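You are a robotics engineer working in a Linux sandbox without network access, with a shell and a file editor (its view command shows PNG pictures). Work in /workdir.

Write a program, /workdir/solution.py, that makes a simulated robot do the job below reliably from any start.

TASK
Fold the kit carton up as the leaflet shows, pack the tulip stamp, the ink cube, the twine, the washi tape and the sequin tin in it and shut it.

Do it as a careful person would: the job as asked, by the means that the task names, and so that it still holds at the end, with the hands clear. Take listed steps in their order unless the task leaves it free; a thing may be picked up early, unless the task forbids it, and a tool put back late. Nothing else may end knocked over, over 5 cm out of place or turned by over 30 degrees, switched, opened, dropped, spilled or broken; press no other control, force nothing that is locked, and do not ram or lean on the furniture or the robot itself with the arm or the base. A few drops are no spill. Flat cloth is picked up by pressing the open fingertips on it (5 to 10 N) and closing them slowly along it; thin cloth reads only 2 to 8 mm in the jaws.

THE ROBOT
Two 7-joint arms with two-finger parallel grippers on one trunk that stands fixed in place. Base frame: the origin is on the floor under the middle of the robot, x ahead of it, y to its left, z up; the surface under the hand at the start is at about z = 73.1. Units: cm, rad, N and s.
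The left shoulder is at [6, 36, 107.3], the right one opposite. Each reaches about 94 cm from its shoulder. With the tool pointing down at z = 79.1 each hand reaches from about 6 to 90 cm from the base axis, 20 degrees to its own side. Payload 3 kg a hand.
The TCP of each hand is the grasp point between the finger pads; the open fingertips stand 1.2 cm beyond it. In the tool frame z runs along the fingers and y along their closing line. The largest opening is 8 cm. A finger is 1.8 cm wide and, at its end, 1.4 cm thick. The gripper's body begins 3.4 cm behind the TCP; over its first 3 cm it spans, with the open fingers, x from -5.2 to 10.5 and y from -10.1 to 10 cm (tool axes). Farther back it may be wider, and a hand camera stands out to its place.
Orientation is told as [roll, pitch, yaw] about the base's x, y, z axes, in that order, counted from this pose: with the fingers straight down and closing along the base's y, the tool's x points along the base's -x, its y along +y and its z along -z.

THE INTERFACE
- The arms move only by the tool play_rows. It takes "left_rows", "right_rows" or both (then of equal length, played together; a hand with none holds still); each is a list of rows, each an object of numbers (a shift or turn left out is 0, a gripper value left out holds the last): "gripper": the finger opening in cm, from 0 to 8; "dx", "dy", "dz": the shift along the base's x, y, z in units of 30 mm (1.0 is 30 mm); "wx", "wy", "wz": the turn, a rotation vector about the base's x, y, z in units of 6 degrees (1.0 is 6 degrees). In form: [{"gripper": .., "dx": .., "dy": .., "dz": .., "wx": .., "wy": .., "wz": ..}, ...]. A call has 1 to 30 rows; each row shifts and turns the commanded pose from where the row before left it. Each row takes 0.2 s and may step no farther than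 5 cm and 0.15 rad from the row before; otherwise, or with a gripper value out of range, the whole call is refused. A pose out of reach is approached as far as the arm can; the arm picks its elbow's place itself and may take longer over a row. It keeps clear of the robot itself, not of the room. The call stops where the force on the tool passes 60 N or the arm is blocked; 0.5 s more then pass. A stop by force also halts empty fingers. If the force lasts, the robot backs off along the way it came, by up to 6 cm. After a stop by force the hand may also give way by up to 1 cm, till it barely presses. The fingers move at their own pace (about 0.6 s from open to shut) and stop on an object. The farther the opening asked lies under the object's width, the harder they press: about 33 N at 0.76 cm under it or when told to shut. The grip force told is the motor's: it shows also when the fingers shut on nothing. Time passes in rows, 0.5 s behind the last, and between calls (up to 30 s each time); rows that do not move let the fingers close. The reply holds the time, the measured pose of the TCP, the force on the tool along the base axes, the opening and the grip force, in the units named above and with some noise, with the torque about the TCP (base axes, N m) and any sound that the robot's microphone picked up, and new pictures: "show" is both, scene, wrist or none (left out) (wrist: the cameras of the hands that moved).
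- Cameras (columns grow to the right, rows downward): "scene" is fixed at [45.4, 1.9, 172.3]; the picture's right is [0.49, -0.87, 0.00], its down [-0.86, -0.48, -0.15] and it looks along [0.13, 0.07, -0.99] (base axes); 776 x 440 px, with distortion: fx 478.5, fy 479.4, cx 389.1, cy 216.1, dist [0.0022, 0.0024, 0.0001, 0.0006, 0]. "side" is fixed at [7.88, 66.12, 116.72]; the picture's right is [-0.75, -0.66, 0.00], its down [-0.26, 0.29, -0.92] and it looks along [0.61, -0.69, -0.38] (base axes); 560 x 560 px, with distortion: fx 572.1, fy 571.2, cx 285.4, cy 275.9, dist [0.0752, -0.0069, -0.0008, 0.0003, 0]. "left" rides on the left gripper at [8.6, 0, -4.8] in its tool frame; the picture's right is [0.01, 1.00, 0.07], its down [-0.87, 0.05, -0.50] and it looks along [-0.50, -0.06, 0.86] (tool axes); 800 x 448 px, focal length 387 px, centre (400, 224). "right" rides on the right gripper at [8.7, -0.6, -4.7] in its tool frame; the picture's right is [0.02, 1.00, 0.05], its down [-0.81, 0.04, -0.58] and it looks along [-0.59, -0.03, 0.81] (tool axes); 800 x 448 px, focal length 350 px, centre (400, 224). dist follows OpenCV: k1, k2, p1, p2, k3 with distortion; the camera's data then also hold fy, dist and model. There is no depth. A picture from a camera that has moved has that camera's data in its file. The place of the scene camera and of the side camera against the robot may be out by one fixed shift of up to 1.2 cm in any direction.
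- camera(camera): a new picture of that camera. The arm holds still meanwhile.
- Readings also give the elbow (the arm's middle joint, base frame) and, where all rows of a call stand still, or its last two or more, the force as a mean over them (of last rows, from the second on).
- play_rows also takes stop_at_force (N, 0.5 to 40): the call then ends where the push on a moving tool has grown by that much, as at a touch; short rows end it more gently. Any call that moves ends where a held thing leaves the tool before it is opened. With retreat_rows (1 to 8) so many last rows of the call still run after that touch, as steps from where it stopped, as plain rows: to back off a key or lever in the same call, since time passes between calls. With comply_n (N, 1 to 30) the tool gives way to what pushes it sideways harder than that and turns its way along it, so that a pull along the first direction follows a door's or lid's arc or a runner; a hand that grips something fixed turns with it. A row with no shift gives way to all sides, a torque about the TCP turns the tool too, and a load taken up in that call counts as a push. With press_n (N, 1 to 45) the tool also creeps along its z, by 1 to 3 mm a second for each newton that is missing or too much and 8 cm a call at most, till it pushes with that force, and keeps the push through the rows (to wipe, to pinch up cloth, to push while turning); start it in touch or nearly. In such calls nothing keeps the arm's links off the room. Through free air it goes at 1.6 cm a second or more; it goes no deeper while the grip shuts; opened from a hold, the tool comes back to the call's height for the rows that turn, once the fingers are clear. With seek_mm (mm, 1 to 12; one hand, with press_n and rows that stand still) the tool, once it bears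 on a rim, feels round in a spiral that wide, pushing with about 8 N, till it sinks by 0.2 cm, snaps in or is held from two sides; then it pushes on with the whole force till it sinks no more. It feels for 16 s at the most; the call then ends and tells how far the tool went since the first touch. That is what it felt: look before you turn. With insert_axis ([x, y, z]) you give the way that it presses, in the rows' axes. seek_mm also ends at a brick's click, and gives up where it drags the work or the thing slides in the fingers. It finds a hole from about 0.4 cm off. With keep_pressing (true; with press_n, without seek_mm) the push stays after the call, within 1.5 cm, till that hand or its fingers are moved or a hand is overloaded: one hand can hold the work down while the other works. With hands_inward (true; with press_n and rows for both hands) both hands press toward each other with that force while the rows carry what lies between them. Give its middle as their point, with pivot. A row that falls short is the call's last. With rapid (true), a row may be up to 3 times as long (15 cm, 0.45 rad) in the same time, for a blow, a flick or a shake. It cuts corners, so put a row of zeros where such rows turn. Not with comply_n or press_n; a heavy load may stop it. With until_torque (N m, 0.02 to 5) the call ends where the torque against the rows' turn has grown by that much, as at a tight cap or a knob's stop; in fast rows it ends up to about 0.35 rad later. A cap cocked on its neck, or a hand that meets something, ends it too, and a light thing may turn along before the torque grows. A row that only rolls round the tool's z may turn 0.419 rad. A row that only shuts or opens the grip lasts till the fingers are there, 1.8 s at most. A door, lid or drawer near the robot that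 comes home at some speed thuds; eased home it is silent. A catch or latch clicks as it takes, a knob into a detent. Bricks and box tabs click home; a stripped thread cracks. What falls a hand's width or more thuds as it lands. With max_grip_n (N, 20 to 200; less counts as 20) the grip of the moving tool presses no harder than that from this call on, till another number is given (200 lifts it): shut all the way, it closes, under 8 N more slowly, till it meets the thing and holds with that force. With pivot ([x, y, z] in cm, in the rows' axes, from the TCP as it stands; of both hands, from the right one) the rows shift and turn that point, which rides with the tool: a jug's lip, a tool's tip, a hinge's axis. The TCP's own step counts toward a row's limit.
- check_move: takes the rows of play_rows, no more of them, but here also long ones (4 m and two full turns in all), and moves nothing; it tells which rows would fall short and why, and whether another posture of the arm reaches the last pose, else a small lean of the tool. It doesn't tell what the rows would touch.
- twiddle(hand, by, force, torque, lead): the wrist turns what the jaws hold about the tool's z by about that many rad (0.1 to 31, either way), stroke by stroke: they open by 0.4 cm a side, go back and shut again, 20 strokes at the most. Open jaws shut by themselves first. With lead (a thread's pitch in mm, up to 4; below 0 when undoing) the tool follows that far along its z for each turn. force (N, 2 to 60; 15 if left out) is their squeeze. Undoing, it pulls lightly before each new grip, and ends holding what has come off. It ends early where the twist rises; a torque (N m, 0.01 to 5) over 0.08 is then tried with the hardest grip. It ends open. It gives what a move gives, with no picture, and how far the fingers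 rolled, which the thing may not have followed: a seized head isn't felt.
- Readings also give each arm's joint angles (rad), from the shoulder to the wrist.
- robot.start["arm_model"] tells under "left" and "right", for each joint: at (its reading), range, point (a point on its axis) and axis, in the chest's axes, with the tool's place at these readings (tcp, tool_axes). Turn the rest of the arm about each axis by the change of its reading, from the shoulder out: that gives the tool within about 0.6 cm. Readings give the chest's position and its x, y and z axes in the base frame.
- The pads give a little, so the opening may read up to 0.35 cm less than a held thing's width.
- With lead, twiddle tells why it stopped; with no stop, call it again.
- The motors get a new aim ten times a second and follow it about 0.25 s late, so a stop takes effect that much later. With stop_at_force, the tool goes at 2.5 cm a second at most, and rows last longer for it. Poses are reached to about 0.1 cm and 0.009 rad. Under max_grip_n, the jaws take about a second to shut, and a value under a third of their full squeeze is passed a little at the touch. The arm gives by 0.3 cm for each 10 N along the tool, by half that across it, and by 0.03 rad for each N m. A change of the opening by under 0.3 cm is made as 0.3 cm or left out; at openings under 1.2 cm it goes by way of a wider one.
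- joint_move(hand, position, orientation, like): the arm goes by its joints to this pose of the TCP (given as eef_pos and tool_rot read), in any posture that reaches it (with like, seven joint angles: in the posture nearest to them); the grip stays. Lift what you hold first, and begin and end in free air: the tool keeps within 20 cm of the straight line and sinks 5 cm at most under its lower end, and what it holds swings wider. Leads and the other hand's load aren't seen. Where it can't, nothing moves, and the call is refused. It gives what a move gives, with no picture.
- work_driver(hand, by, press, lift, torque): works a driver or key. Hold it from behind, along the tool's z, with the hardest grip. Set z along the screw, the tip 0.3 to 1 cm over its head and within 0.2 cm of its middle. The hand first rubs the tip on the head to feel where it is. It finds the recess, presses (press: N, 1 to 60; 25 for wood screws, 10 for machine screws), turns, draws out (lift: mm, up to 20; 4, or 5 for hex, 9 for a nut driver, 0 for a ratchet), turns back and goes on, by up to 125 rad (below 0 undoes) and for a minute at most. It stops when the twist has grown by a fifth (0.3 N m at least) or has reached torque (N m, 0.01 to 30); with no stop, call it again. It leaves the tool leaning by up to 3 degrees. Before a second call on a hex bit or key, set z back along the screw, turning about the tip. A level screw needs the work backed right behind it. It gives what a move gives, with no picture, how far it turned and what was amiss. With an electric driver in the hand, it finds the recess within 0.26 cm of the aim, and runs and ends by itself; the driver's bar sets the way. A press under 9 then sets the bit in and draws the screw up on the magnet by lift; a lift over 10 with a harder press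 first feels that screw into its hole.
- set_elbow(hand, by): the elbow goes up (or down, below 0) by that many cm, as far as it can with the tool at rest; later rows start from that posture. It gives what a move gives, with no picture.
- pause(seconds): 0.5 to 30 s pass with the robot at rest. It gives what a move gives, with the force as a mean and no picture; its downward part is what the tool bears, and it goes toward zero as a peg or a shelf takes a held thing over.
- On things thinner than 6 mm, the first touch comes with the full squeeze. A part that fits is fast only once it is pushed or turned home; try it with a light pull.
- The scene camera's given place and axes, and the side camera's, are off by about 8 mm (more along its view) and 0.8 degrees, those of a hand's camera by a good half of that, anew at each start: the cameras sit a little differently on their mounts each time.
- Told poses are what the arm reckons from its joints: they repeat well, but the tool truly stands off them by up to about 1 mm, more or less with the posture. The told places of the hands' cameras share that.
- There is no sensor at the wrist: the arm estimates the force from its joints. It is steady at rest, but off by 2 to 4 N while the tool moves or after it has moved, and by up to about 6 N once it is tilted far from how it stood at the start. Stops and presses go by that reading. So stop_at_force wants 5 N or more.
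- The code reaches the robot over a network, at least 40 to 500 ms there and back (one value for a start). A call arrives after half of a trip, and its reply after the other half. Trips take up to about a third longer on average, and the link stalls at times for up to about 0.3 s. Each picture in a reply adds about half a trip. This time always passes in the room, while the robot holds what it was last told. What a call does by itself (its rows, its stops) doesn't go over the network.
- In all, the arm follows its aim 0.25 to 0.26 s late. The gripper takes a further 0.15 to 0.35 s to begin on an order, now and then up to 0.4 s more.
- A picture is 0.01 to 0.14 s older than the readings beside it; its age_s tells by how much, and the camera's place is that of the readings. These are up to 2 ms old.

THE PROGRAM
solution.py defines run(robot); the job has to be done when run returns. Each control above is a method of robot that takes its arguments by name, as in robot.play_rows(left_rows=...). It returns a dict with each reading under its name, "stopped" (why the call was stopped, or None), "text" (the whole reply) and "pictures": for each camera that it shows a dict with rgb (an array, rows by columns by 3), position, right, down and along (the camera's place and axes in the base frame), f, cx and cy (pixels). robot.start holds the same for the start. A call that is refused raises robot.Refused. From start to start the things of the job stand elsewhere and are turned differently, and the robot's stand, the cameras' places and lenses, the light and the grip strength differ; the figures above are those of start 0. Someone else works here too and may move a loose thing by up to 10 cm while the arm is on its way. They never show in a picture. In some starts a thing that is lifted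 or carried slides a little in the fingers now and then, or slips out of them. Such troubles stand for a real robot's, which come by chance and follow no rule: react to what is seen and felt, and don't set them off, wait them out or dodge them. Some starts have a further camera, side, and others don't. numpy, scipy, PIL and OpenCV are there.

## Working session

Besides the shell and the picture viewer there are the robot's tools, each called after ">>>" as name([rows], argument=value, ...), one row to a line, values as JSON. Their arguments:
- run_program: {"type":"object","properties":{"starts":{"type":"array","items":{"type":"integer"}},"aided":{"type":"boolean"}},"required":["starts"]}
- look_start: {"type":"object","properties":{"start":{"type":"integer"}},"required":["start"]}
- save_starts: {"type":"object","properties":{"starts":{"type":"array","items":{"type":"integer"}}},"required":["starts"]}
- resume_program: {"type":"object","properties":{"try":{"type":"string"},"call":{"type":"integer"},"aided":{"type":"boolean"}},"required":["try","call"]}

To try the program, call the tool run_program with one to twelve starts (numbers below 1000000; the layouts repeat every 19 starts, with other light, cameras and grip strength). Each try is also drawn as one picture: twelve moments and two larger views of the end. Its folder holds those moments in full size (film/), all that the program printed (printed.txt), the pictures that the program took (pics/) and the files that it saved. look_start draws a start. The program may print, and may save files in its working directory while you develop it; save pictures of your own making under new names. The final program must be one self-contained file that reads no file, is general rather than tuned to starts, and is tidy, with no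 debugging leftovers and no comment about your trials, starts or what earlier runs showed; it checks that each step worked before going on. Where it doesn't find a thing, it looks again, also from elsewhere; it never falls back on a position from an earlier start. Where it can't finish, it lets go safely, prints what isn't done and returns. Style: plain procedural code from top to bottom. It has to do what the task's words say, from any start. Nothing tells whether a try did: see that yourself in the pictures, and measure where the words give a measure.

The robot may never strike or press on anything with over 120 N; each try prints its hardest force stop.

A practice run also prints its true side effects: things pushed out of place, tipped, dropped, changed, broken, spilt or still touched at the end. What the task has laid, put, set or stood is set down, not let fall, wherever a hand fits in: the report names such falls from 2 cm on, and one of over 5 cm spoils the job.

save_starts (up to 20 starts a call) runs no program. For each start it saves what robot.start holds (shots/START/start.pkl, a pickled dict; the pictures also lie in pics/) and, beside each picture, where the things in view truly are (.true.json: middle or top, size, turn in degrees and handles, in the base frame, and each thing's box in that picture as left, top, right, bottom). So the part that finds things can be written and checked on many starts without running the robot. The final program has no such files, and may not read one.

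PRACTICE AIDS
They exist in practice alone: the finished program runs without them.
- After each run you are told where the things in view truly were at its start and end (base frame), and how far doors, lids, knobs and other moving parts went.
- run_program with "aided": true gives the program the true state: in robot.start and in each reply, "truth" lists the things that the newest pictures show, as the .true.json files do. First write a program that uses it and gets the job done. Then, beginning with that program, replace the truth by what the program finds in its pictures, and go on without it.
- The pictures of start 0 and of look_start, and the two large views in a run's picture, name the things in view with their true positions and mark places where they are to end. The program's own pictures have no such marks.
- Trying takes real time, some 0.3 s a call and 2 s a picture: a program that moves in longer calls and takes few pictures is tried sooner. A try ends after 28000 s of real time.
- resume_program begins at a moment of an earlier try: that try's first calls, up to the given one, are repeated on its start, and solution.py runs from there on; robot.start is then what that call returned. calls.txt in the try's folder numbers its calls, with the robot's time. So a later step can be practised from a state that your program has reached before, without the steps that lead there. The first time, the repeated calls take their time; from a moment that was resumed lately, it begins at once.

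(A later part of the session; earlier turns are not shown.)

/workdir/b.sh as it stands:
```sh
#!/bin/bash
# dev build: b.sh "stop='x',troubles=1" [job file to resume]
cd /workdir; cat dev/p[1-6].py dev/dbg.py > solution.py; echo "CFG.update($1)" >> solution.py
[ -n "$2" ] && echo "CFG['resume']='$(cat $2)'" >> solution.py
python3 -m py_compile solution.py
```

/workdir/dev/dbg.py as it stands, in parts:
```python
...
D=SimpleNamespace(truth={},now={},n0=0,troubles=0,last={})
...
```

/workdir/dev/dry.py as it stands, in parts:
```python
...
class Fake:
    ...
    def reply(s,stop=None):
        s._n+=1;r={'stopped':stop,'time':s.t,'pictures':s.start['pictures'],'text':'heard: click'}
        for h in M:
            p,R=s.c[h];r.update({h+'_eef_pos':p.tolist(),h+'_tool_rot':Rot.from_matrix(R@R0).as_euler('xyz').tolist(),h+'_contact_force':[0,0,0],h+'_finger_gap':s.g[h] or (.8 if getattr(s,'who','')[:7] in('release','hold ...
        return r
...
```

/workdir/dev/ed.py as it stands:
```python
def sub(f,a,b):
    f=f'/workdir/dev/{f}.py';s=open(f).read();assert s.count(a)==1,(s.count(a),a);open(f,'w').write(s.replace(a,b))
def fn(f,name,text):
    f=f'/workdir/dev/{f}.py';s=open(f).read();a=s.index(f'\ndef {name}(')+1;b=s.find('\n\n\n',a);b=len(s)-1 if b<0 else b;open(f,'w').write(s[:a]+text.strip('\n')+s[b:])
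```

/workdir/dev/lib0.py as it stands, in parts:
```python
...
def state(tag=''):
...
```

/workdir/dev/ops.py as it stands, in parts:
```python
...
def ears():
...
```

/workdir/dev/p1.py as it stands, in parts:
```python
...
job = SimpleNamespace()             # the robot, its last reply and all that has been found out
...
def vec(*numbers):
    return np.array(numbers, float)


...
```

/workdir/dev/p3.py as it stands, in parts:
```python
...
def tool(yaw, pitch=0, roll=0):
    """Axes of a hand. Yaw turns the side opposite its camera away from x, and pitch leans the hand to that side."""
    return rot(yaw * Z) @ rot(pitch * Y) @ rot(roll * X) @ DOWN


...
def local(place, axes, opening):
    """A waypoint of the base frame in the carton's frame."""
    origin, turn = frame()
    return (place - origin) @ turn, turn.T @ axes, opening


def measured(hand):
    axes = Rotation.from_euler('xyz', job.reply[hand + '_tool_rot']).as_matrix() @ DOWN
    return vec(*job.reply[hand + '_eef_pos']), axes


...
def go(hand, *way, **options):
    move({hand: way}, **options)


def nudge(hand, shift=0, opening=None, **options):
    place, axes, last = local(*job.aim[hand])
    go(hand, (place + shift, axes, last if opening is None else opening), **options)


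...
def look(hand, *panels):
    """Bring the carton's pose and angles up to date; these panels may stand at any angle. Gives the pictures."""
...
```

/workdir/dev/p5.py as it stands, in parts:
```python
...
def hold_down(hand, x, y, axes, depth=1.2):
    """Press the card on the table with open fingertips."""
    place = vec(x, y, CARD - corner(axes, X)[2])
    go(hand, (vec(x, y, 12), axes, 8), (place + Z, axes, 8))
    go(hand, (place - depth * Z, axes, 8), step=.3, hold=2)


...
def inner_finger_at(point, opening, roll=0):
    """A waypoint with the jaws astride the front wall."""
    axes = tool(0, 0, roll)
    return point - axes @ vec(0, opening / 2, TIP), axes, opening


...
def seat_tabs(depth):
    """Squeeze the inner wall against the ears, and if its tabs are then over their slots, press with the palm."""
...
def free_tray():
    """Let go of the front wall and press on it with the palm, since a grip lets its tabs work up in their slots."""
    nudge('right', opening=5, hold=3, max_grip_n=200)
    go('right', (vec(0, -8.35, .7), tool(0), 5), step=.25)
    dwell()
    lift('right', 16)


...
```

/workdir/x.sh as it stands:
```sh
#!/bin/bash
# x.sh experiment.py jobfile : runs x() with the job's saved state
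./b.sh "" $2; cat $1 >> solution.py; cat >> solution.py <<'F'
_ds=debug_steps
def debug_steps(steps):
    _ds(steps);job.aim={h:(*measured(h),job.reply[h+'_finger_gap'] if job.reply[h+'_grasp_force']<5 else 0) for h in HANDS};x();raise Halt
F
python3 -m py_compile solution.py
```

```bash
cd /workdir && cat dev/p6.py; cat lg.sh; grep -n "def " dev/p5.py | tr '\n' ' '; awk '/^def roll_inner_wall/,/^def raise_back/' dev/p5.py
```

```text
# ---------------------------------------------------------------- the job

FOLDS = [raise_sides, fold_front_ears, fold_back_ears, raise_front, lock_front, raise_back, fold_wings, fold_flap, raise_back]


def let_go():
    """Put back what is held, free both hands and lift them clear."""
    dwell(2)
    held, job.held = job.held, None
    if held:
        hand, thing = held.origin[0], job.things[held.name]
        thing.at, thing.doubt = measured(hand)[0][:2], 15
        if job.reply[hand + '_finger_gap'] > 1.4:
            job.held = held
            set_down(*held.origin)
    for hand in HANDS:
        if job.aim[hand][2] < 8:
            nudge(hand, opening=8, hold=4, max_grip_n=200)
    for hand in HANDS:
        lift(hand, 18)


def attempt(step, tries=5):
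    """Do a step, and again if it goes wrong. Tells whether it worked."""
    for _ in range(tries):
        try:
            park()
            if step in FOLDS:
                make_room()
            step()
            return True
        except (Trouble, job.robot.Refused) as trouble:
            print(f'{step.__name__}: {trouble}')
            debug_trouble(trouble)  #D
        try:
            let_go()
        except (Trouble, job.robot.Refused) as trouble:
            print(f'letting go: {trouble}')
    return False


def run(robot):
    job.robot, job.reply = robot, robot.start
    job.clicks, job.held, job.things, job.locked, job.packed = 0, None, {}, [], []
    job.state = {'x': 0, 'y': 0, 'yaw': 0, 'z': 73, **dict.fromkeys(PANELS, 0),
                 **{(camera, i): 0 for camera in ('scene', *HANDS) for i in range(6)}}
    job.room = np.full(PLAN.shape[:2], 99, np.float32)
    job.aim, job.mounts, job.shoulders = {}, {}, {}
    for hand in HANDS:
        (place, axes), camera = measured(hand), robot.start['pictures'][hand]
        job.aim[hand] = place, axes, 8
        job.mounts[hand] = (camera['position'] - place) @ axes, camera['along'] @ axes
        job.shoulders[hand] = vec(*robot.start['chest position']) + robot.start['arm_model'][hand]['point'][0]
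    steps = [survey, lay_out, *FOLDS, pack, shut]
    steps = debug_steps(steps)  #D
    for i, step in enumerate(steps):
        if not attempt(step):
            print('Not done:', ', '.join(left.__name__ for left in steps[i:]))
            return
    print('The carton is folded, packed and shut.')
#!/bin/bash
# lg.sh RUN from to [L|R]: per-call lines, one hand only
awk -v a=$2 -v b=$3 '{for(i=1;i<=4;i++) if($i~/^n[0-9]+$/){n=substr($i,2)+0;break}} n>=a&&n<=b' runs/$1*/log.txt | grep -v "<park\|park:" | sed -E 's/ t[0-9]+ / /; s/<[a-z_]+:[0-9]+//; s/ y-?0 t0//' | case "$4" in L) sed -E 's/ R\[[^]]*\] F\[[^]]*\] g[0-9.-]+//';; R) sed -E 's/ L\[[^]]*\] F\[[^]]*\] g[0-9.-]+//';; *) cat;; esac | cut -c1-190
5:def corner(axes, way): 11:def hold_down(hand, x, y, axes, depth=1.2): 18:def require(hand, least, *panels): 26:def break_crease(hand, name, crease, width, axes, first=24, second=45): 31:    def at(out, height): 34:    def load(push, force): 62:def fold_over(hand, name, crease, width, axes, angle, tilt): 66:    def at(out, height): 70:    def behind(angle): 85:def raise_sides(): 108:def fold_ear(hand, name, side, end): 110:    def behind(angle, out=0, rise=0): 128:def fold_front_ears(): 142:def fold_back_ears(): 156:def on_front(wall, top, reach): 165:def raise_front(): 166:    def tip_at(point, lean=2): 170:    def behind(wall, top=42): 191:def inner_finger_at(point, opening, roll=0): 197:def roll_inner_wall(): 199:    def pushing(first, last, count): 217:def seat_tabs(depth): 219:    def at(y, z, opening, roll=0): 237:def lock_front(): 259:def tray_pose(): 267:def hold_tray(): 279:def tip_tray(angle): 283:def free_tray(): 291:def on_lid(back, lid, along, inward=0): 297:def behind_lid(back, lid, lean, along, away=0): 303:def raise_back(): 322:def lay_lid_back(): 332:def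 fold_wings(): 361:def fold_flap(): 376:def is_shut(): 390:def shut(): 392:    def fingertip_at(point, roll=11, opening=4.4): 396:    def on_flap(lid, flap): 400:    def backing(y, z): 403:    def backstop(y, z): def roll_inner_wall():
    """Push the front wall upright and the inner wall over the ears, till both are between the jaws."""
    def pushing(first, last, count):
        return [inner_finger_at(on_front(wall, top, 4) - 1.4 * Y, 6) for wall, top in np.linspace(first, last, count)]

    if job.state['top'] + job.state['inner'] < 75:
        go('right', (vec(0, -21, 13), tool(0), 6))
        go('right', *pushing((42, 18), (90, 45), 14), *pushing((91, 50), (91, 93), 10),
           *pushing((91, 90), (91, 62), 6), *pushing((91, 62), (91, 90), 6), step=.7)
        go('right', *[inner_finger_at(on_front(91, *bend), 6) for bend in np.linspace((93, 2.7), (125, 3.4), 8)])
        go('right', *[inner_finger_at(on_front(90, 125, 3.4), opening) for opening in np.linspace(6, 4, 6)])
    else:
        go('right', inner_finger_at(vec(0, -5, 11), 8))
        go('right', inner_finger_at(vec(0, -5, 3), 8), *[inner_finger_at(vec(0, y - 8.9, 4.5), y) for y in np.linspace(8, 4, 9)],
           inner_finger_at(on_front(90, 125, 3.4), 4), step=.6)
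    job.state.update(top=50, inner=55)
    points = [on_front(90, *bend) for bend in np.linspace((125, 3.4), (155, 4.4), 14)]
    go('right', *[inner_finger_at(point, point[1] + 9.13) for point in points], hold=2)


def seat_tabs(depth):
    """Squeeze the inner wall against the ears, and if its tabs are then over their slots, press with the palm."""
    def at(y, z, opening, roll=0):
        return inner_finger_at(vec(0, y, z), opening, roll)

    gap = job.reply['right_finger_gap']
    squeeze = np.linspace((gap, -9), (.9, 0), 8)    # the roll lifts the tabs, which drag on the floor
    go('right', at(gap - 8.85, 1.3, gap + .6, -9), turn=3)
    go('right', *[at(opening - 8.87, 1.3, opening, roll) for opening, roll in squeeze], hold=0)
    nudge('right', opening=0, hold=4)
    job.state.update(front=90, top=82, inner=98)
    if job.reply['right_finger_gap'] < .99:
        go('right', at(-7.9, 1.3, 1.25), hold=3)
        go('right', at(-7.9, .7, 1.25), step=.15)
        nudge('right', opening=0, hold=5)
        go('right', at(-8.5, -depth, 0), step=.2, hold=2)
        go('right', at(-8.1, -depth, 1.25), step=.2, hold=5)
    go('right', at(-7.87, 1.2, 1.6), step=.3, hold=2)


def lock_front():
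    come('left', vec(0, 19, 13), tool(0, 5), 8)
    come('right', vec(0, -18, 16), tool(0), 6)
    look('right')
    hold_down('left', -.4, 19, tool(0, 5))
    look('right')
    if job.clicks:
        go('right', (vec(0, -8.35, 12), tool(0), 5), (vec(0, -8.35, 3), tool(0), 5))
    else:
        roll_inner_wall()
    for depth in (.3, .4, .5, .6, .6):
        if not job.clicks:
            seat_tabs(depth)
    if not job.clicks:
        raise Trouble('the tabs did not click')
    job.state.update({'front': 90, 'top': 82, 'inner': 98, 'near side': 90, 'far side': 90})
    free_tray()
    lift('left')
    require('right', 80, 'front')
    job.locked = ['near side', 'far side', 'near front ear', 'far front ear', 'front', 'top', 'inner']


def tray_pose():
    """Where the tray is finished: drawn to the right if there is room, so that its lid lies between the arms."""
    goal = work_pose()
    y = np.clip(-8, goal['y'] - 9, goal['y'])
    room = room_for(vec([goal['x'], y - 12, 0]), tool(90, -35))[0]
    return {**goal, 'y': y + np.clip(4 - room, 0, 4), 'yaw': 0}


def hold_tray():
    """Grip the front wall with the right hand and draw the tray to its place."""
    come('right', vec(0, -8.35, 14), tool(0), 4)
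    look('right', 'back')
    go('right', (vec(0, -8.35, 10), tool(0), 4), (vec(0, -8.35, 3.7), tool(0), 4))
    nudge('right', opening=0, hold=4, max_grip_n=25)
    if not .3 < job.reply['right_finger_gap'] < 1.6:
        raise Trouble('the front wall was not gripped')
    job.state = tray_pose()
    tip_tray(0)


def tip_tray(angle):
    go('right', (-8.83 * Y + rot(angle * X) @ vec(0, .48, 3.7), tool(0, 0, angle), 0), step=1, turn=2)


def free_tray():
    """Let go of the front wall and press on it with the palm, since a grip lets its tabs work up in their slots."""
    nudge('right', opening=5, hold=3, max_grip_n=200)
    go('right', (vec(0, -8.35, .7), tool(0), 5), step=.25)
    dwell()
    lift('right', 16)


def on_lid(back, lid, along, inward=0):
    """A point so far along the lid and toward its inner side, with the back wall and the lid at these angles."""
    c, s = cos_sin(back + lid)
    return vec(0, 8.68, CARD / 2) + WALL * vec(0, *cos_sin(back)) + along * vec(0, c, s) + inward * vec(0, -s, c)


def behind_lid(back, lid, lean, along, away=0):
    """A waypoint with the open fingertips against the outside of the lid."""
    axes, face = tool(90, lean), vec(0, *cos_sin(back + lid + 90))
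    return on_lid(back, lid, along, -CARD / 2 - away - .85 * abs(axes[:, 0] @ face)) - TIP * axes[:, 2], axes, 8


def raise_back():
```

```bash
cd /workdir && grep -n "STEP\|TROUBLE" runs/071_start201/log.txt | cut -c1-150; grep -n "STEP 6\|STEP 7\|TROUBLE" runs/071_start218/log.txt | cut -c1-150
```

```text
4:STEP 0 survey n4 t9 at 0.00,0.00,0.00,73.00
29:STEP 1 lay_out n42 t122 at 62.02,-15.35,337.72,73.19
58:TROUBLE n72 stopped in row 10 (left hand): the held thing left the tool; the commanded pose is now the measured one
66:STEP 1 lay_out n79 t219 at 62.04,-15.22,338.27,73.19
96:TROUBLE n111 stopped in row 10 (left hand): the force on the tool passed its limit at 60 N (the readings are from after the stop); the commanded po
102:STEP 1 lay_out n116 t340 at 62.05,-15.21,338.25,73.19
249:STEP 2 raise_sides n318 t1307 at 59.48,-2.27,356.82,73.19
324:STEP 3 fold_front_ears n409 t1595 at 59.81,-2.35,357.07,73.19
364:STEP 4 fold_back_ears n461 t1823 at 59.91,-2.41,357.12,73.19
405:STEP 5 raise_front n514 t2052 at 59.93,-2.47,356.97,73.19
448:STEP 6 lock_front n569 t2270 at 60.00,-2.44,357.05,73.19
507:TROUBLE n629 the tabs did not click
530:STEP 6 lock_front n660 t2554 at 60.38,-2.48,357.97,73.19
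541:TROUBLE n672 stopped in row 15 (right hand): the force on the tool passed its limit at 62 N (the readings are from after the stop); the commanded 
565:STEP 6 lock_front n704 t2743 at 60.77,-2.78,357.45,73.19
621:TROUBLE n761 the tabs did not click
644:STEP 6 lock_front n792 t3022 at 61.11,-2.66,358.44,73.19
655:TROUBLE n804 stopped in row 15 (right hand): the force on the tool passed its limit at 66 N (the readings are from after the stop); the commanded 
678:STEP 6 lock_front n835 t3212 at 61.36,-2.79,358.01,73.19
689:TROUBLE n847 stopped in row 15 (right hand): the force on the tool passed its limit at 64 N (the readings are from after the stop); the commanded 
272:STEP 6 lock_front n316 t835 at 59.35,-2.17,-2.23,72.68
328:TROUBLE n373 the tabs did not click
338:STEP 6 lock_front n383 t978 at 59.32,-2.18,-1.76,72.68
398:STEP 7 raise_back n446 t1115 at 59.61,-2.45,-1.46,72.68
```

```bash
cd /workdir && ./lg.sh 071_start201 584 606 R | sed 's/ C\[[^]]*\]//' | cut -c1-150; echo ....;  ./lg.sh 071_start201 622 634 R | sed 's/ C\[[^]]*\]//'| cut -c1-150;  ./lg.sh 071_start201 664 674 R | cut -c1-170; echo; ./lg.sh 071_start218 335 350 R | sed 's/ C\[[^]]*\]//' | cut -c1-150; ./lg.sh 071_start218 425 440 R | sed 's/ C\[[^]]*\]//' | cut -c1-150
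```

```text
  n584 seat_tabs:1169 R[-0.22,-7.49,2.96] F[1,4,1] g3.7 fro=89 top=44 inn=108 tab[-5.84,1.21]
  n585 seat_tabs:1170 R[-0.21,-8.36,2.56] F[3,8,1] g1.04 fro=91 top=53 inn=124 bac=-2 lid=2 tab[-7.84,0.49]
  n586 seat_tabs:1171 R[-0.22,-8.44,2.54] F[3,6,1] g0.87 top=57 inn=122 tab[-8.06,0.44]
  n587 seat_tabs:1174 R[-0.21,-8.53,2.63] F[2,6,0] g1.34 tab[-7.89,0.46]
  n588 seat_tabs:1175 R[-0.20,-8.54,2.28] F[1,5,6] g1.32 tab[-7.93,0.44]
  n589 seat_tabs:1176 R[-0.20,-8.47,2.24] F[-1,6,9] g0.9 top=59 inn=121 tab[-8.07,0.43]
  n590 seat_tabs:1177 R[-0.15,-8.48,2.22] F[-10,1,27] g0.9 tab[-8.06,0.42]
  n591 seat_tabs:1178 R[-0.12,-8.43,2.11] F[-7,7,23] g1.34 top=70 inn=106 bac=-0 lid=0 tab[-7.70,0.34]
  n592 seat_tabs:1179 R[-0.18,-8.78,2.45] F[3,4,-1] g1.68 y0 t1 top=66 inn=112 tab[-7.97,0.35]
  n593 seat_tabs:1169 R[-0.19,-8.24,2.76] F[2,3,-0] g2.3 y0 t1 top=58 tab[-7.18,0.54]
  n594 seat_tabs:1170 R[-0.22,-8.46,2.60] F[0,4,0] g0.92 inn=120 tab[-8.04,0.43]
  n595 seat_tabs:1171 R[-0.20,-8.47,2.60] F[-0,4,1] g0.87 tab[-8.06,0.42]
  n596 seat_tabs:1174 R[-0.17,-8.58,2.58] F[2,4,-0] g1.32 inn=119 tab[-7.91,0.43]
  n597 seat_tabs:1175 R[-0.23,-8.58,2.20] F[0,3,7] g1.29 top=62 inn=116 tab[-7.93,0.40]
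  n598 seat_tabs:1176 R[-0.20,-8.53,2.20] F[3,5,5] g0.9 tab[-8.06,0.40]
  n599 seat_tabs:1177 R[-0.17,-8.52,2.19] F[-11,-2,27] g0.9 tab[-8.07,0.39]
  n600 seat_tabs:1178 R[-0.14,-8.39,2.12] F[-7,4,27] g1.37 top=69 inn=106 tab[-7.63,0.34]
  n601 seat_tabs:1179 R[-0.17,-8.79,2.45] F[2,3,-0] g1.68 y0 t1 top=67 inn=112 tab[-7.94,0.35]
  n602 seat_tabs:1169 R[-0.21,-8.22,2.83] F[-0,2,-1] g2.3 y0 t1 top=58 tab[-7.16,0.54]
  n603 seat_tabs:1170 R[-0.19,-8.47,2.65] F[1,5,0] g0.92 inn=120 tab[-8.04,0.42]
  n604 seat_tabs:1171 R[-0.14,-8.48,2.67] F[-2,3,-0] g0.9 tab[-8.05,0.42]
  n605 seat_tabs:1174 R[-0.15,-8.59,2.65] F[2,5,-1] g1.32 inn=118 tab[-7.91,0.42]
  n606 seat_tabs:1175 R[-0.19,-8.61,2.21] F[2,3,3] g1.29 top=63 inn=116 tab[-7.97,0.39]
....
  n622 seat_tabs:1170 R[-0.15,-8.47,2.65] F[-4,-1,3] g0.9 tab[-8.06,0.43]
  n623 seat_tabs:1171 R[-0.13,-8.47,2.65] F[-4,-1,3] g0.9 tab[-8.06,0.42]
  n624 seat_tabs:1174 R[-0.06,-8.48,2.51] F[1,4,1] g1.32 inn=116 tab[-7.77,0.43]
  n625 seat_tabs:1175 R[-0.04,-8.49,2.17] F[-1,4,7] g1.29 top=66 inn=111 tab[-7.84,0.36]
  n626 seat_tabs:1176 R[-0.05,-8.51,2.17] F[-2,2,6] g0.9 inn=113 tab[-8.07,0.35]
  n627 seat_tabs:1177 R[-0.03,-8.49,2.15] F[-15,-5,35] g0.9 tab[-8.06,0.35]
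  n628 seat_tabs:1178 R[-0.02,-8.47,2.12] F[-11,2,35] g1.23 top=70 inn=108 tab[-7.84,0.33]
  n629 seat_tabs:1179 R[-0.05,-8.67,2.29] F[2,5,-1] g1.65 top=67 inn=110 tab[-7.85,0.35]
TROUBLE n629 the tabs did not click
  n630 dwell:435 R[-0.05,-8.66,2.30] F[2,5,-1] g1.65
  n631 let_go:1406 R[-0.02,-8.69,2.39] F[1,3,-0] g8.01 nfe=89 ffe=88 fro=59 top=40 inn=74
  n632 lift:506 R[-0.00,-8.68,2.36] F[0,3,-0] g8.01 ns=88 fs=88 fro=55
  n633 lift:506 R[-0.06,-8.66,17.93] F[1,3,-2] g8.01 fro=52 inn=70
  n634 lift:506 R[-0.06,-8.66,17.90] F[1,3,-2] g8.01
look n664 lock_front seen138 err[0.40,-1.59] y0.1 nfe=84 !fro=72/52 !top=82/40 !inn=98/70
  n665 hold_down:959 R[-0.10,-16.23,15.95] F[2,2,0] g5.99 C[-0.4,1.6,0.1]
  n666 hold_down:960 R[-0.15,-16.24,16.00] F[2,2,0] g5.99 C[-0.3,1.5,0.1]
look n668 lock_front seen141 err[0.41,-1.55] y-0.1 fro=70 !top=82/40 !inn=98/70
  n669 roll_inner_wall:1154 R[-0.18,-9.00,12.22] F[1,2,-0] g8.01 C[-0.4,1.5,0.1] tab[-6.88,6.43]
  n670 roll_inner_wall:1155 R[-0.17,-6.79,5.78] F[1,6,-0] g4.9 C[-0.3,1.6,0.2] y0 t1 fro=66 top=20 inn=98 tab[-5.68,5.08]
  n671 roll_inner_wall:1155 R[-0.16,-6.91,5.42] F[-4,7,14] g4.87 C[-0.3,1.6,0.1] tab[-5.69,4.99]
  n672 roll_inner_wall:1159 R[0.14,-7.06,5.38] F[2,3,3] g4.9 C[-0.0,1.5,0.1] top=23 tab[-5.74,4.95] STOP:row 15 (right hand): the force on the tool passed its limit at 62
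TROUBLE n672 stopped in row 15 (right hand): the force on the tool passed its limit at 62 N (the readings are from after the stop); the commanded pose is now the m
  n673 dwell:435 R[0.10,-6.99,5.36] F[2,2,1] g4.9 C[-0.0,1.5,0.1]
  n674 let_go:1406 R[0.12,-6.99,5.34] F[1,4,-1] g7.98 C[-0.1,1.5,0.1] fro=47 top=33 inn=70

  n335 seat_tabs:1169 R[-0.03,-7.80,2.72] F[0,-3,0] g3.37 y-1 t0 fro=90 top=32 inn=117 bac=-2 lid=2 tab[-5.65,1.37]
  n336 seat_tabs:1170 R[-0.00,-8.67,2.54] F[0,-2,-1] g1.16 y-1 t0 top=50 inn=125 bac=-0 lid=0 tab[-7.70,0.53]
  n337 seat_tabs:1171 R[-0.03,-8.79,2.54] F[2,-4,-1] g0.89 y-1 t0 top=57 inn=122 bac=-2 tab[-8.05,0.44]
  n338 seat_tabs:1174 R[-0.00,-8.66,2.54] F[1,-3,2] g1.16 y-1 t0 top=54 tab[-7.75,0.49]
  n339 seat_tabs:1175 R[-0.00,-8.70,2.49] F[-3,-5,12] g1.12 y-1 t0 top=56 inn=121 tab[-7.80,0.47]
  n340 seat_tabs:1176 R[0.03,-8.80,2.44] F[-3,-6,14] g0.89 y-1 t0 top=58 tab[-8.06,0.44]
  n341 seat_tabs:1177 R[0.07,-8.77,2.41] F[-13,-11,37] g0.89 y-1 t0 top=59 tab[-8.07,0.42]
  n342 seat_tabs:1178 R[0.06,-8.52,2.21] F[-7,-1,28] g1.35 y-1 t0 top=70 inn=104 bac=-0 tab[-7.49,0.34]
  n343 seat_tabs:1179 R[-0.12,-8.69,2.37] F[1,2,-1] g1.68 y-1 t0 top=63 inn=111 tab[-7.56,0.42]
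  n344 seat_tabs:1169 R[-0.09,-8.25,2.70] F[-0,-2,-1] g2.28 y-1 t0 top=55 tab[-6.89,0.65]
  n345 seat_tabs:1170 R[0.01,-8.50,2.74] F[0,1,-1] g0.89 top=59 inn=120 tab[-8.06,0.43] STOP:row 8 (right hand): the held thing left the tool; the com
  n346 seat_tabs:1170 R[0.02,-8.50,2.73] F[-4,-3,6] g0.89 tab[-8.05,0.42]
  n347 seat_tabs:1171 R[0.03,-8.49,2.73] F[-5,-3,4] g0.89 tab[-8.06,0.42]
  n348 seat_tabs:1174 R[-0.00,-8.51,2.51] F[1,3,2] g1.29 bac=-2 tab[-7.85,0.44]
  n349 seat_tabs:1175 R[0.02,-8.47,2.28] F[-3,0,11] g1.29 top=65 inn=112 tab[-7.82,0.37]
  n350 seat_tabs:1176 R[0.03,-8.51,2.27] F[-5,0,14] g0.89 inn=114 tab[-8.07,0.35]
  n425 seat_tabs:1170 R[0.06,-8.41,2.64] F[-2,-1,2] g0.92 top=60 inn=120 tab[-8.05,0.42] STOP:row 8 (right hand): the held thing left the tool; the co
  n426 seat_tabs:1170 R[0.06,-8.41,2.63] F[-0,1,3] g0.92 tab[-8.05,0.41]
  n427 seat_tabs:1171 R[0.04,-8.42,2.64] F[1,2,8] g0.89 tab[-8.06,0.42]
  n428 seat_tabs:1174 R[-0.01,-8.54,2.50] F[-0,2,0] g1.29 tab[-7.97,0.42]
  n429 seat_tabs:1175 R[-0.00,-8.51,2.26] F[-3,1,8] g1.29 top=64 inn=115 tab[-7.95,0.38]
  n430 seat_tabs:1176 R[0.02,-8.44,2.27] F[-4,2,10] g0.89 tab[-8.07,0.37]
  n431 seat_tabs:1177 R[0.06,-8.44,2.25] F[-15,-5,40] g0.89 tab[-8.07,0.37]
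  n432 seat_tabs:1178 R[0.09,-8.32,2.03] F[-10,4,32] g1.19 top=86 inn=94 tab[-8.07,0.14]heard: click, click
  n433 seat_tabs:1179 R[-0.02,-8.71,2.34] F[1,2,-2] g1.62 inn=92 tab[-7.98,0.13]
  n434 free_tray:1230 R[0.03,-8.72,2.42] F[0,-0,-0] g5.02 y-0 t1 tab[-7.95,0.14]
  n435 free_tray:1231 R[0.07,-8.48,1.99] F[-11,-11,30] g5.02 top=88 bac=-0 tab[-8.06,0.10]
  n436 dwell:435 R[0.09,-8.47,1.99] F[-10,-10,31] g5.02
  n437 lift:506 R[-0.05,-8.37,15.94] F[0,0,-1] g5.02
  n438 lift:506 R[0.03,-8.35,15.98] F[-0,1,-1] g5.02 y1 t0 bac=-2 tab[-7.95,0.13]
look n440 require seen122 err[-0.13,-0.11] y-0.6
```

```bash
cd /workdir && sed -n 1,25p dev/p5.py; sed -n 156,196p dev/p5.py; for d in runs/07[01]_*; do echo -n "$d: tries $(grep -c 'seat_tabs:1169' $d/log.txt) "; grep -m1 'seat_tabs:1171' $d/log.txt | grep -o 'tab\[.*\]' | tr '\n' ' '; grep 'click' $d/log.txt | grep -o 'n[0-9]* t[0-9]* [a-z_]*:[0-9]*' | head -1; done
```

```text
# ---------------------------------------------------------------- folding

def corner(axes, way):
    """From the TCP to the lowest edge of the shut fingertips, on their side that faces against way."""
    low = min((axes @ vec(i * .85, j * 1.4, TIP) for i in (1, -1) for j in (1, -1)), key=lambda c: c[2] + c @ way)
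    return way * (low @ way) + Z * low[2]


def hold_down(hand, x, y, axes, depth=1.2):
    """Press the card on the table with open fingertips."""
    place = vec(x, y, CARD - corner(axes, X)[2])
    go(hand, (vec(x, y, 12), axes, 8), (place + Z, axes, 8))
    go(hand, (place - depth * Z, axes, 8), step=.3, hold=2)


def require(hand, least, *panels):
    """Check that these panels are folded at least so far."""
    look(hand, *panels)
    for name in panels:
        if job.state[name] < least:
            raise Trouble(f'the {name} stands at only {job.state[name]:.0f} degrees')


def on_front(wall, top, reach):
    """A point on the outside of the inner wall, with the front wall and the wall top at these angles."""
    point = vec(0, -8.68, CARD / 2)
    for angle, length in ((wall, WALL), (wall + min(top - 8, 92), .66), (wall + top, reach)):
        c, s = cos_sin(angle)
        point = point + length * vec(0, -c, s)
    return point - CARD / 2 * vec(0, s, c)


def raise_front():
    def tip_at(point, lean=2):
        axes = tool(0, 0, lean)
        return point - axes @ vec(0, 1.4, TIP), axes, 0

    def behind(wall, top=42):
        point = on_front(wall, top, 4.86) - 1.3 * Z if wall + top < 88 else on_front(wall, top, 3.56)
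        return tip_at(point + .2 * Y, 2 + .35 * max(0, wall - 46))

    come('left', vec(0, 12, 13), tool(0, 5), 8)
    come('right', vec(0, -22, 14), tool(0, 5), 0)
    look('right')
    hold_down('left', -.2, 11.5, tool(0, 5))
    if job.state['front'] < 10:
        break_crease('right', 'top', (0, -13.9), 5.4, tool(0, 5), second=62)
    go('right', tip_at(vec(0, -20.2, 6)), tip_at(vec(0, -20.2, 2)))
    go('right', tip_at(vec(0, -20.2, .7)), *[behind(0, top) for top in (22, 28, 35)],
       *map(behind, np.linspace(3, 91, 22)), step=.7)
    dwell()
    job.state.update(front=54, top=20, inner=3)
    go('right', *[behind(*angles) for angles in np.linspace((90, 42), (45, 18), 8)], tip_at(vec(0, -17, 12)), step=1)
    go('right', (vec(0, -18, 16), tool(0), 6))
    lift('left')
    require('right', 35, 'front')


def inner_finger_at(point, opening, roll=0):
    """A waypoint with the jaws astride the front wall."""
    axes = tool(0, 0, roll)
    return point - axes @ vec(0, opening / 2, TIP), axes, opening


runs/070_start201: tries 0 runs/070_start202: tries 3 tab[-8.06,0.44] n330 t952 seat_tabs:1178
runs/070_start204: tries 1 tab[-8.07,0.27] n324 t932 seat_tabs:1177
runs/070_start205: tries 1 tab[-8.07,0.32] n374 t960 seat_tabs:1178
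runs/070_start206: tries 1 tab[-8.07,0.30] n406 t1088 seat_tabs:1178
runs/070_start212: tries 3 tab[-8.06,0.44] n306 t832 seat_tabs:1178
runs/071_start201: tries 10 tab[-8.06,0.44] runs/071_start210: tries 1 tab[-8.07,0.32] n313 t902 seat_tabs:1178
runs/071_start211: tries 5 tab[-8.05,0.43] n347 t915 seat_tabs:1178
runs/071_start213: tries 1 tab[-8.07,0.21] n262 t787 seat_tabs:1171
runs/071_start214: tries 3 tab[-8.06,0.44] n328 t833 seat_tabs:1178
runs/071_start215: tries 1 tab[-8.07,0.23] n324 t952 seat_tabs:1174
runs/071_start216: tries 2 tab[-7.91,0.33] n334 t872 seat_tabs:1178
runs/071_start217: tries 0 runs/071_start218: tries 9 tab[-6.16,1.17] n432 t1080 seat_tabs:1178
```

```bash
cd /workdir && cat > dev/x1.py <<'E'
def x(): lock_front()
def lock_front():
    def at(y, z, opening, roll=0):
        return inner_finger_at(vec(0, y, z), opening, roll)
    p,a,o=job.aim['left'];job.aim['left']=(p,a,8)
    c=D.truth.get('kit carton')
    gap = job.reply['right_finger_gap']
    squeeze = np.linspace((gap, -9), (.9, 0), 8)
    go('right', at(gap - 8.85, 1.3, gap + .6, -9), turn=3)
    go('right', *[at(opening - 8.87, 1.3, opening, roll) for opening, roll in squeeze], hold=0)
    nudge('right', opening=0, hold=4)
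    go('right', at(-8, 1.3, 1.25,-4), hold=3)
    for y,z,r in ((-8.1,1.3,-7),(-8.1,.7,-7),(-8.1,.3,-7),(-8.1,0,-7),(-8.1,-.3,-7),(-8.2,-.3,-9),(-8.3,-.4,-11),(-8.5,-.5,-11)):
        go('right', at(y,z,1.25,r), step=.15,turn=1)
        if job.clicks: break
    go('right', at(-7.87, 1.2, 1.6), step=.3, hold=2)
E
./x.sh dev/x1.py runs/071_start201/job06_569.b64; sed -n 583,585p runs/071_start201/calls.txt | cut -c1-100; ./lg.sh 071_start201 576 583 R | cut -c1-170
```

```text
583 2339.3 s play_rows
584 2341.5 s play_rows
585 2343.5 s play_rows
look n577 lock_front seen198 err[0.13,-0.02] y-0.1
  n578 roll_inner_wall:1148 R[-0.31,-21.17,13.02] F[2,3,1] g5.99 C[-0.1,0.0,0.1]
  n579 roll_inner_wall:1149 R[-0.26,-11.18,10.41] F[-1,-1,3] g5.99 C[-0.1,0.0,0.1] fro=87 top=28 inn=6 tab[-5.98,10.26]
  n580 roll_inner_wall:1149 R[-0.23,-8.45,6.88] F[-0,2,4] g5.99 C[-0.1,0.0,0.1] nfe=96 ffe=95 fro=91 top=46 inn=46 tab[-2.96,5.49]
  n581 roll_inner_wall:1151 R[-0.09,-8.30,5.17] F[1,-1,13] g5.96 C[-0.1,0.0,0.1] nfe=93 top=37 inn=86 tab[-3.90,2.93]
  n582 roll_inner_wall:1152 R[-0.16,-7.31,4.81] F[3,1,3] g3.98 C[-0.1,0.0,0.1] ffe=92 top=43 tab[-4.14,2.55]
  n583 roll_inner_wall:1159 R[-0.12,-7.63,2.89] F[3,3,7] g3.11 C[-0.1,0.0,0.1] nfe=90 ffe=90 top=48 inn=106 tab[-5.90,1.09]
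```

>>> resume_program(try="071_start201", call=582, aided=true)

```text
start 201: the program ran to its end; ended at 2348 s after 6 calls; force stops 3, the hardest at 102 N; side effects: kit box inner is still touched; kit box back is still touched; kit box lid is still touched; picture: runs/072_start201/film.png
truly, at the start (base frame, cm): kit carton middle [62.0, -15.3, 73.3], turned -22.0 degrees; tulip stamp middle [76.5, 23.5, 74.1], turned 86.0 degrees; kit carton inside top [62.0, -15.1, 73.4], turned -22.0 degrees; ink cube middle [87.9, 4.9, 74.1], turned -126.0 degrees; twine middle [79.3, -13.0, 74.2], turned -74.0 degrees; washi tape middle [75.9, -34.9, 74.0], turned -101.0 degrees; sequin tin middle [74.4, -26.8, 74.1], turned 152.0 degrees; model tulip middle [56.7, -44.1, 76.6], turned -109.0 degrees; model window wall middle [67.7, -42.4, 79.2], turned -19.0 degrees; kit carton left lid wing middle [61.3, 9.0, 73.3], turned to 0.0 degrees (shut 90.0, open 0.0); kit carton left back ear middle [56.2, -0.9, 73.3], turned to -0.0 degrees (shut 90.0, open 0.0); kit carton inner wall middle [55.6, -31.0, 73.3], turned to 0.0 degrees (shut 90.0, open 0.0); model clock wall middle [69.1, -48.3, 79.2], turned -19.0 degrees; kit carton wall top middle [56.7, -28.4, 73.3], turned to 0.0 degrees (shut 90.0, open 0.0); wall rack middle [64.7, -43.9, 74.4], turned -109.0 degrees; kit carton front wall middle [57.7, -25.7, 73.3], turned to 0.0 degrees (shut 90.0, open 0.0)
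truly, at the end (base frame, cm): kit carton middle [60.4, -2.5, 73.3], turned -3.0 degrees; tulip stamp middle [82.6, 22.3, 74.1], turned 177.0 degrees; kit carton inside top [60.4, -2.4, 73.4], turned -3.0 degrees; ink cube middle [84.8, 35.4, 74.9], turned -90.0 degrees; twine middle [81.4, -18.7, 74.2], turned -89.0 degrees; washi tape middle [81.4, -36.6, 74.0], turned -44.0 degrees; sequin tin middle [80.6, -28.1, 74.1], turned 152.0 degrees; kit carton front wall middle [59.9, -11.2, 75.9], turned to 89.5 degrees (shut 90.0, open 0.0); kit carton inner wall middle [60.0, -10.5, 76.0], turned to 95.9 degrees (shut 90.0, open 0.0); kit carton wall top middle [60.0, -10.9, 78.5], turned to 83.2 degrees (shut 90.0, open 0.0); kit carton lid middle [61.4, 19.4, 73.3], turned to 0.0 degrees (shut 90.0, open 0.0); kit carton left front ear middle [54.8, -10.6, 75.8], turned to 89.6 degrees (shut 90.0, open 0.0); kit carton right front ear middle [65.2, -11.1, 75.9], turned to 89.6 degrees (shut 90.0, open 0.0); kit carton back wall middle [60.9, 8.7, 73.3], turned to 0.1 degrees (shut 90.0, open 0.0); kit carton left lid wing middle [51.8, 20.2, 73.3], turned to 0.1 degrees (shut 90.0, open 0.0); kit carton right lid wing middle [71.1, 19.2, 73.3], turned to 0.1 degrees (shut 90.0, open 0.0)
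truly, parts that move: kit carton left lid wing turns from 90 (shut) to 0 (open) degrees: 0 at the start, 0 to 0.1 on the way, 0.1 at the end; kit carton left back ear turns from 90 (shut) to 0 (open) degrees: -0 at the start, -48 to 153 on the way, 90.6 at the end; kit carton inner wall turns from 90 (shut) to 0 (open) degrees: 0 at the start, 0 to 104 on the way, 95.9 at the end; kit carton wall top turns from 90 (shut) to 0 (open) degrees: 0 at the start, 0 to 98.3 on the way, 83.2 at the end; kit carton front wall turns from 90 (shut) to 0 (open) degrees: 0 at the start, 0 to 90.6 on the way, 89.5 at the end; kit carton right front ear turns from 90 (shut) to 0 (open) degrees: 0 at the start, -56.6 to 151.3 on the way, 89.6 at the end; kit carton left front ear turns from 90 (shut) to 0 (open) degrees: 0 at the start, -48.1 to 155.6 on the way, 89.6 at the end; kit carton back wall turns from 90 (shut) to 0 (open) degrees: -0.1 at the start, -0.3 to 0.1 on the way, 0.1 at the end
```

```bash
cd /workdir && ./lg.sh 072 0 9999 R | cut -c1-170
```

```text
  n570 lock_front:1536 R[-0.04,-7.42,2.71] F[2,3,1] g3.64 C[0.3,-0.1,0.1] nfe=90 ffe=90 fro=90 top=97 inn=53 tab[-5.49,0.65]
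  n571 lock_front:1537 R[0.10,-8.46,2.76] F[1,3,8] g0.95 C[0.4,-0.0,0.1] top=76 inn=104 tab[-8.07,0.25]
  n572 lock_front:1538 R[0.10,-8.46,2.73] F[1,2,6] g0.92 C[0.4,-0.0,0.1] top=78 inn=102 tab[-8.07,0.23]
  n573 lock_front:1539 R[-0.04,-8.54,2.49] F[-1,4,3] g1.26 C[0.4,-0.0,0.1] top=82 inn=99 tab[-8.06,0.19]heard: click, click
  n574 lock_front:1541 R[-0.04,-8.49,2.52] F[0,4,2] g1.26 C[0.4,-0.0,0.1] tab[-8.07,0.19]
  n575 lock_front:1543 R[0.03,-8.69,2.28] F[1,3,0] g1.57 C[0.4,-0.0,0.1] inn=96 tab[-7.94,0.18]
```

```bash
cd /workdir && ./x.sh dev/x1.py runs/071_start218/job06_316.b64; for d in 071_start211 070_start202 070_start212 071_start214; do grep -m1 'seat_tabs:1169' runs/$d/log.txt | cut -c1-20; ls runs/$d/job06*; done
```

```text
  n303 t824 seat_tab
runs/071_start211/job06_288.b64
  n302 t890 seat_tab
runs/070_start202/job06_286.b64
  n280 t778 seat_tab
runs/070_start212/job06_265.b64
  n301 t782 seat_tab
runs/071_start214/job06_286.b64
```

>>> resume_program(try="071_start218", call=333, aided=true)

```text
start 218: the program ran to its end; ended at 900 s after 11 calls; force stops 0; side effects: kit box inner is still touched; kit box back is still touched; kit box lid is still touched; picture: runs/073_start218/film.png
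truly, at the start (base frame, cm): kit carton middle [60.9, -11.0, 72.8], turned 0.0 degrees; tulip stamp middle [89.4, 19.6, 73.7], turned 104.0 degrees; kit carton inside top [60.9, -10.9, 73.0], turned 0.0 degrees; ink cube middle [84.4, -5.1, 73.6], turned 10.0 degrees; twine middle [70.4, 25.3, 73.6], turned 79.0 degrees; washi tape middle [84.1, -31.5, 73.6], turned -56.0 degrees; sequin tin middle [79.7, 4.7, 73.6], turned 43.0 degrees; kit carton front wall middle [60.8, -22.3, 72.8], turned to -0.0 degrees (shut 90.0, open 0.0); kit carton wall top middle [60.8, -25.1, 72.8], turned to -0.0 degrees (shut 90.0, open 0.0); kit carton lid flap middle [61.2, 21.1, 72.8], turned to 0.0 degrees (shut 90.0, open 0.0); kit carton left lid wing middle [51.4, 11.3, 72.8], turned to 0.0 degrees (shut 90.0, open 0.0); kit carton left front ear middle [50.1, -22.2, 72.8], turned to -0.0 degrees (shut 90.0, open 0.0); kit carton inner wall middle [60.8, -28.0, 72.8], turned to -0.0 degrees (shut 90.0, open 0.0); kit carton lid middle [61.1, 10.9, 72.8], turned to 0.0 degrees (shut 90.0, open 0.0); kit carton left side middle [50.2, -10.9, 72.8], turned to -0.0 degrees (shut 90.0, open 0.0); model window wall middle [61.0, -42.1, 79.1], turned -12.0 degrees
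truly, at the end (base frame, cm): kit carton middle [59.4, -2.7, 73.1], turned -3.0 degrees; tulip stamp middle [70.7, 38.4, 73.7], turned -149.0 degrees; kit carton inside top [59.4, -2.5, 73.2], turned -3.0 degrees; ink cube middle [80.7, -12.2, 73.6], turned 2.0 degrees; twine middle [82.6, 25.1, 73.6], turned 125.0 degrees; washi tape middle [84.1, -31.5, 73.6], turned -56.0 degrees; sequin tin middle [82.0, 18.6, 73.6], turned 133.0 degrees; kit carton front wall middle [59.0, -11.4, 75.6], turned to 89.6 degrees (shut 90.0, open 0.0); kit carton inner wall middle [59.0, -10.7, 75.8], turned to 99.7 degrees (shut 90.0, open 0.0); kit carton wall top middle [59.0, -11.0, 78.2], turned to 80.7 degrees (shut 90.0, open 0.0); kit carton lid middle [60.5, 19.2, 72.8], turned to 3.0 degrees (shut 90.0, open 0.0); kit carton left front ear middle [53.8, -10.8, 75.7], turned to 89.6 degrees (shut 90.0, open 0.0); kit carton right front ear middle [64.3, -11.3, 75.7], turned to 89.6 degrees (shut 90.0, open 0.0); kit carton back wall middle [60.0, 8.5, 73.0], turned to -3.1 degrees (shut 90.0, open 0.0); kit carton left lid wing middle [50.8, 20.0, 72.9], turned to 0.2 degrees (shut 90.0, open 0.0); kit carton right lid wing middle [70.2, 19.1, 72.9], turned to 0.2 degrees (shut 90.0, open 0.0)
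truly, parts that move: kit carton front wall turns from 90 (shut) to 0 (open) degrees: -0 at the start, -0 to 91.2 on the way, 89.6 at the end; kit carton wall top turns from 90 (shut) to 0 (open) degrees: -0 at the start, -0 to 80.7 on the way, 80.7 at the end; kit carton lid flap turns from 90 (shut) to 0 (open) degrees: 0 at the start, 0 to 0 on the way, 0 at the end; kit carton left lid wing turns from 90 (shut) to 0 (open) degrees: 0 at the start, 0 to 0.2 on the way, 0.2 at the end; kit carton left front ear turns from 90 (shut) to 0 (open) degrees: -0 at the start, -59.8 to 155.4 on the way, 89.6 at the end; kit carton inner wall turns from 90 (shut) to 0 (open) degrees: -0 at the start, -0 to 128.4 on the way, 99.7 at the end; kit carton lid turns from 90 (shut) to 0 (open) degrees: 0 at the start, 0 to 14.2 on the way, 3 at the end; kit carton left side turns from 90 (shut) to 0 (open) degrees: -0 at the start, -0 to 155.4 on the way, 85.7 at the end
```

```bash
cd /workdir && ./lg.sh 073 0 9999 R | cut -c1-170
```

```text
  n317 lock_front:1536 R[0.02,-8.23,2.66] F[1,3,-1] g3.33 C[0.1,-0.5,0.4] y-1 t0 nfe=90 ffe=90 fro=90 top=32 inn=123 bac=-3 lid=3 tab[-6.12,1.16]
  n318 lock_front:1537 R[-0.03,-8.90,2.49] F[2,8,-2] g1.02 C[0.1,-0.5,0.3] y-1 t1 top=53 bac=-4 tab[-7.86,0.48]
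  n319 lock_front:1538 R[-0.01,-8.97,2.41] F[2,7,-1] g0.89 C[0.1,-0.5,0.4] y-1 t2 top=58 bac=-8 lid=6 tab[-8.07,0.44]
  n320 lock_front:1539 R[-0.01,-9.04,2.59] F[1,6,-1] g1.32 C[0.1,-0.5,0.3] y-1 t0 bac=-2 lid=2 tab[-7.96,0.45]
  n321 lock_front:1541 R[-0.01,-9.08,2.60] F[2,6,-1] g1.32 C[0.1,-0.5,0.3] y-1 t0 inn=121 tab[-8.06,0.43]
  n322 lock_front:1541 R[0.00,-9.02,2.33] F[-0,5,7] g1.29 C[0.1,-0.5,0.3] y-1 t1 top=59 tab[-8.06,0.42]
  n323 lock_front:1541 R[0.04,-9.00,2.30] F[-4,1,16] g1.29 C[0.1,-0.5,0.3] y-1 t1 inn=119 tab[-8.06,0.41]
  n324 lock_front:1541 R[0.04,-8.96,2.22] F[-6,1,22] g1.29 C[0.1,-0.5,0.2] y-1 t1 top=69 inn=111 tab[-8.00,0.33]
  n325 lock_front:1541 R[0.07,-8.91,2.14] F[-7,2,26] g1.29 C[0.1,-0.5,0.2] y-1 t1 top=77 inn=102 tab[-7.96,0.23]
  n326 lock_front:1541 R[0.09,-8.96,2.10] F[-7,2,25] g1.29 C[0.1,-0.5,0.2] y-1 t0 top=81 inn=100 tab[-8.06,0.19]heard: click, click
  n327 lock_front:1543 R[-0.06,-9.23,2.34] F[-1,5,-2] g1.62 C[0.1,-0.5,0.4] y-1 t0 tab[-8.07,0.20]
```

```bash
cd /workdir/dev && python3 - <<'E'
from ed import *
fn('p5','seat_tabs','''def seat_tabs(depth):
    """Squeeze the inner wall against the ears. Keep its tabs over their slots with a fingertip, and press with the palm."""
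    def at(y, z, opening, roll=0):
        return inner_finger_at(vec(0, y, z), opening, roll)

    gap = job.reply['right_finger_gap']
    squeeze = np.linspace((gap, -9), (.9, 0), 8)    # the roll lifts the tabs, which drag on the floor
    go('right', at(gap - 8.85, 1.3, gap + .6, -9), turn=3)
    go('right', *[at(opening - 8.87, 1.3, opening, roll) for opening, roll in squeeze], hold=0)
    nudge('right', opening=0, hold=4)
    if job.reply['right_finger_gap'] < 1.05:
        job.state['y'] += local(*measured('right'), 0)[0][1] + 8.42
        go('right', at(-8, 1.3, 1.25, -4), hold=3)
        go('right', at(-8.1, 1, 1.25, -8), at(-8.3, -depth, 1.25, -9), at(-8.5, -depth, 1.25, -11), step=.15, turn=1, hold=2)
    go('right', at(-7.87, 1.2, 1.6), step=.3, hold=2)
''')
sub('p5',"""    look('right')
    hold_down('left', -.4, 19, tool(0, 5))""","""    look('right', 'front')
    hold_down('left', -.4, 19, tool(0, 5))""")
sub('p5',"job.state.update(top=50, inner=55)","job.state.update(top=45, inner=62)")
E
cat > x1.py <<'E'
def x(): lock_front()
def lock_front():
    p,a,o=job.aim['left'];job.aim['left']=(p-Z,a,8)
    for depth in (.3, .4, .5, .6, .6):
        if not job.clicks:
            seat_tabs(depth)
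    free_tray()
E
cd ..; ./x.sh dev/x1.py runs/071_start218/job06_316.b64
```

```text
(no output)
```

>>> resume_program(try="071_start218", call=333, aided=true)

```text
start 218: the program ran to its end; ended at 942 s after 22 calls; force stops 0; side effects: kit box back is still touched; kit box lid is still touched; picture: runs/074_start218/film.png
truly, at the start (base frame, cm): kit carton middle [60.9, -11.0, 72.8], turned 0.0 degrees; tulip stamp middle [89.4, 19.6, 73.7], turned 104.0 degrees; kit carton inside top [60.9, -10.9, 73.0], turned 0.0 degrees; ink cube middle [84.4, -5.1, 73.6], turned 10.0 degrees; twine middle [70.4, 25.3, 73.6], turned 79.0 degrees; washi tape middle [84.1, -31.5, 73.6], turned -56.0 degrees; sequin tin middle [79.7, 4.7, 73.6], turned 43.0 degrees; kit carton front wall middle [60.8, -22.3, 72.8], turned to -0.0 degrees (shut 90.0, open 0.0); kit carton wall top middle [60.8, -25.1, 72.8], turned to -0.0 degrees (shut 90.0, open 0.0); kit carton lid flap middle [61.2, 21.1, 72.8], turned to 0.0 degrees (shut 90.0, open 0.0); kit carton left lid wing middle [51.4, 11.3, 72.8], turned to 0.0 degrees (shut 90.0, open 0.0); kit carton left front ear middle [50.1, -22.2, 72.8], turned to -0.0 degrees (shut 90.0, open 0.0); kit carton inner wall middle [60.8, -28.0, 72.8], turned to -0.0 degrees (shut 90.0, open 0.0); kit carton lid middle [61.1, 10.9, 72.8], turned to 0.0 degrees (shut 90.0, open 0.0); kit carton left side middle [50.2, -10.9, 72.8], turned to -0.0 degrees (shut 90.0, open 0.0); model window wall middle [61.0, -42.1, 79.1], turned -12.0 degrees
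truly, at the end (base frame, cm): kit carton middle [59.5, -2.9, 72.9], turned -3.0 degrees; tulip stamp middle [70.7, 38.4, 73.7], turned -149.0 degrees; kit carton inside top [59.5, -2.7, 73.0], turned -3.0 degrees; ink cube middle [80.7, -12.2, 73.6], turned 2.0 degrees; twine middle [82.6, 25.1, 73.6], turned 125.0 degrees; washi tape middle [84.1, -31.5, 73.6], turned -56.0 degrees; sequin tin middle [82.0, 18.6, 73.6], turned 133.0 degrees; kit carton lid middle [60.5, 19.0, 72.8], turned to 1.0 degrees (shut 90.0, open 0.0); kit carton back wall middle [60.0, 8.3, 72.9], turned to -1.3 degrees (shut 90.0, open 0.0); kit carton left lid wing middle [50.9, 19.8, 72.9], turned to 0.6 degrees (shut 90.0, open 0.0); kit carton right lid wing middle [70.2, 18.9, 72.9], turned to 0.8 degrees (shut 90.0, open 0.0); kit carton wall top middle [59.1, -11.3, 78.0], turned to 84.7 degrees (shut 90.0, open 0.0); kit carton left back ear middle [54.6, 5.7, 75.5], turned to 89.6 degrees (shut 90.0, open 0.0); kit carton right back ear middle [65.2, 5.0, 75.5], turned to 92.5 degrees (shut 90.0, open 0.0); kit carton inner wall middle [59.1, -10.9, 75.5], turned to 94.4 degrees (shut 90.0, open 0.0); kit carton lid flap middle [61.0, 29.2, 72.9], turned to 0.1 degrees (shut 90.0, open 0.0)
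truly, parts that move: kit carton front wall turns from 90 (shut) to 0 (open) degrees: -0 at the start, -0 to 90.6 on the way, 90.6 at the end; kit carton wall top turns from 90 (shut) to 0 (open) degrees: -0 at the start, -0 to 86 on the way, 84.7 at the end; kit carton lid flap turns from 90 (shut) to 0 (open) degrees: 0 at the start, 0 to 0.1 on the way, 0.1 at the end; kit carton left lid wing turns from 90 (shut) to 0 (open) degrees: 0 at the start, 0 to 0.6 on the way, 0.6 at the end; kit carton left front ear turns from 90 (shut) to 0 (open) degrees: -0 at the start, -0 to 90.1 on the way, 90.1 at the end; kit carton inner wall turns from 90 (shut) to 0 (open) degrees: -0 at the start, -0 to 128.4 on the way, 94.4 at the end; kit carton lid turns from 90 (shut) to 0 (open) degrees: 0 at the start, 0 to 13.7 on the way, 1 at the end; kit carton left side turns from 90 (shut) to 0 (open) degrees: -0 at the start, -0 to 88.6 on the way, 88.6 at the end
```

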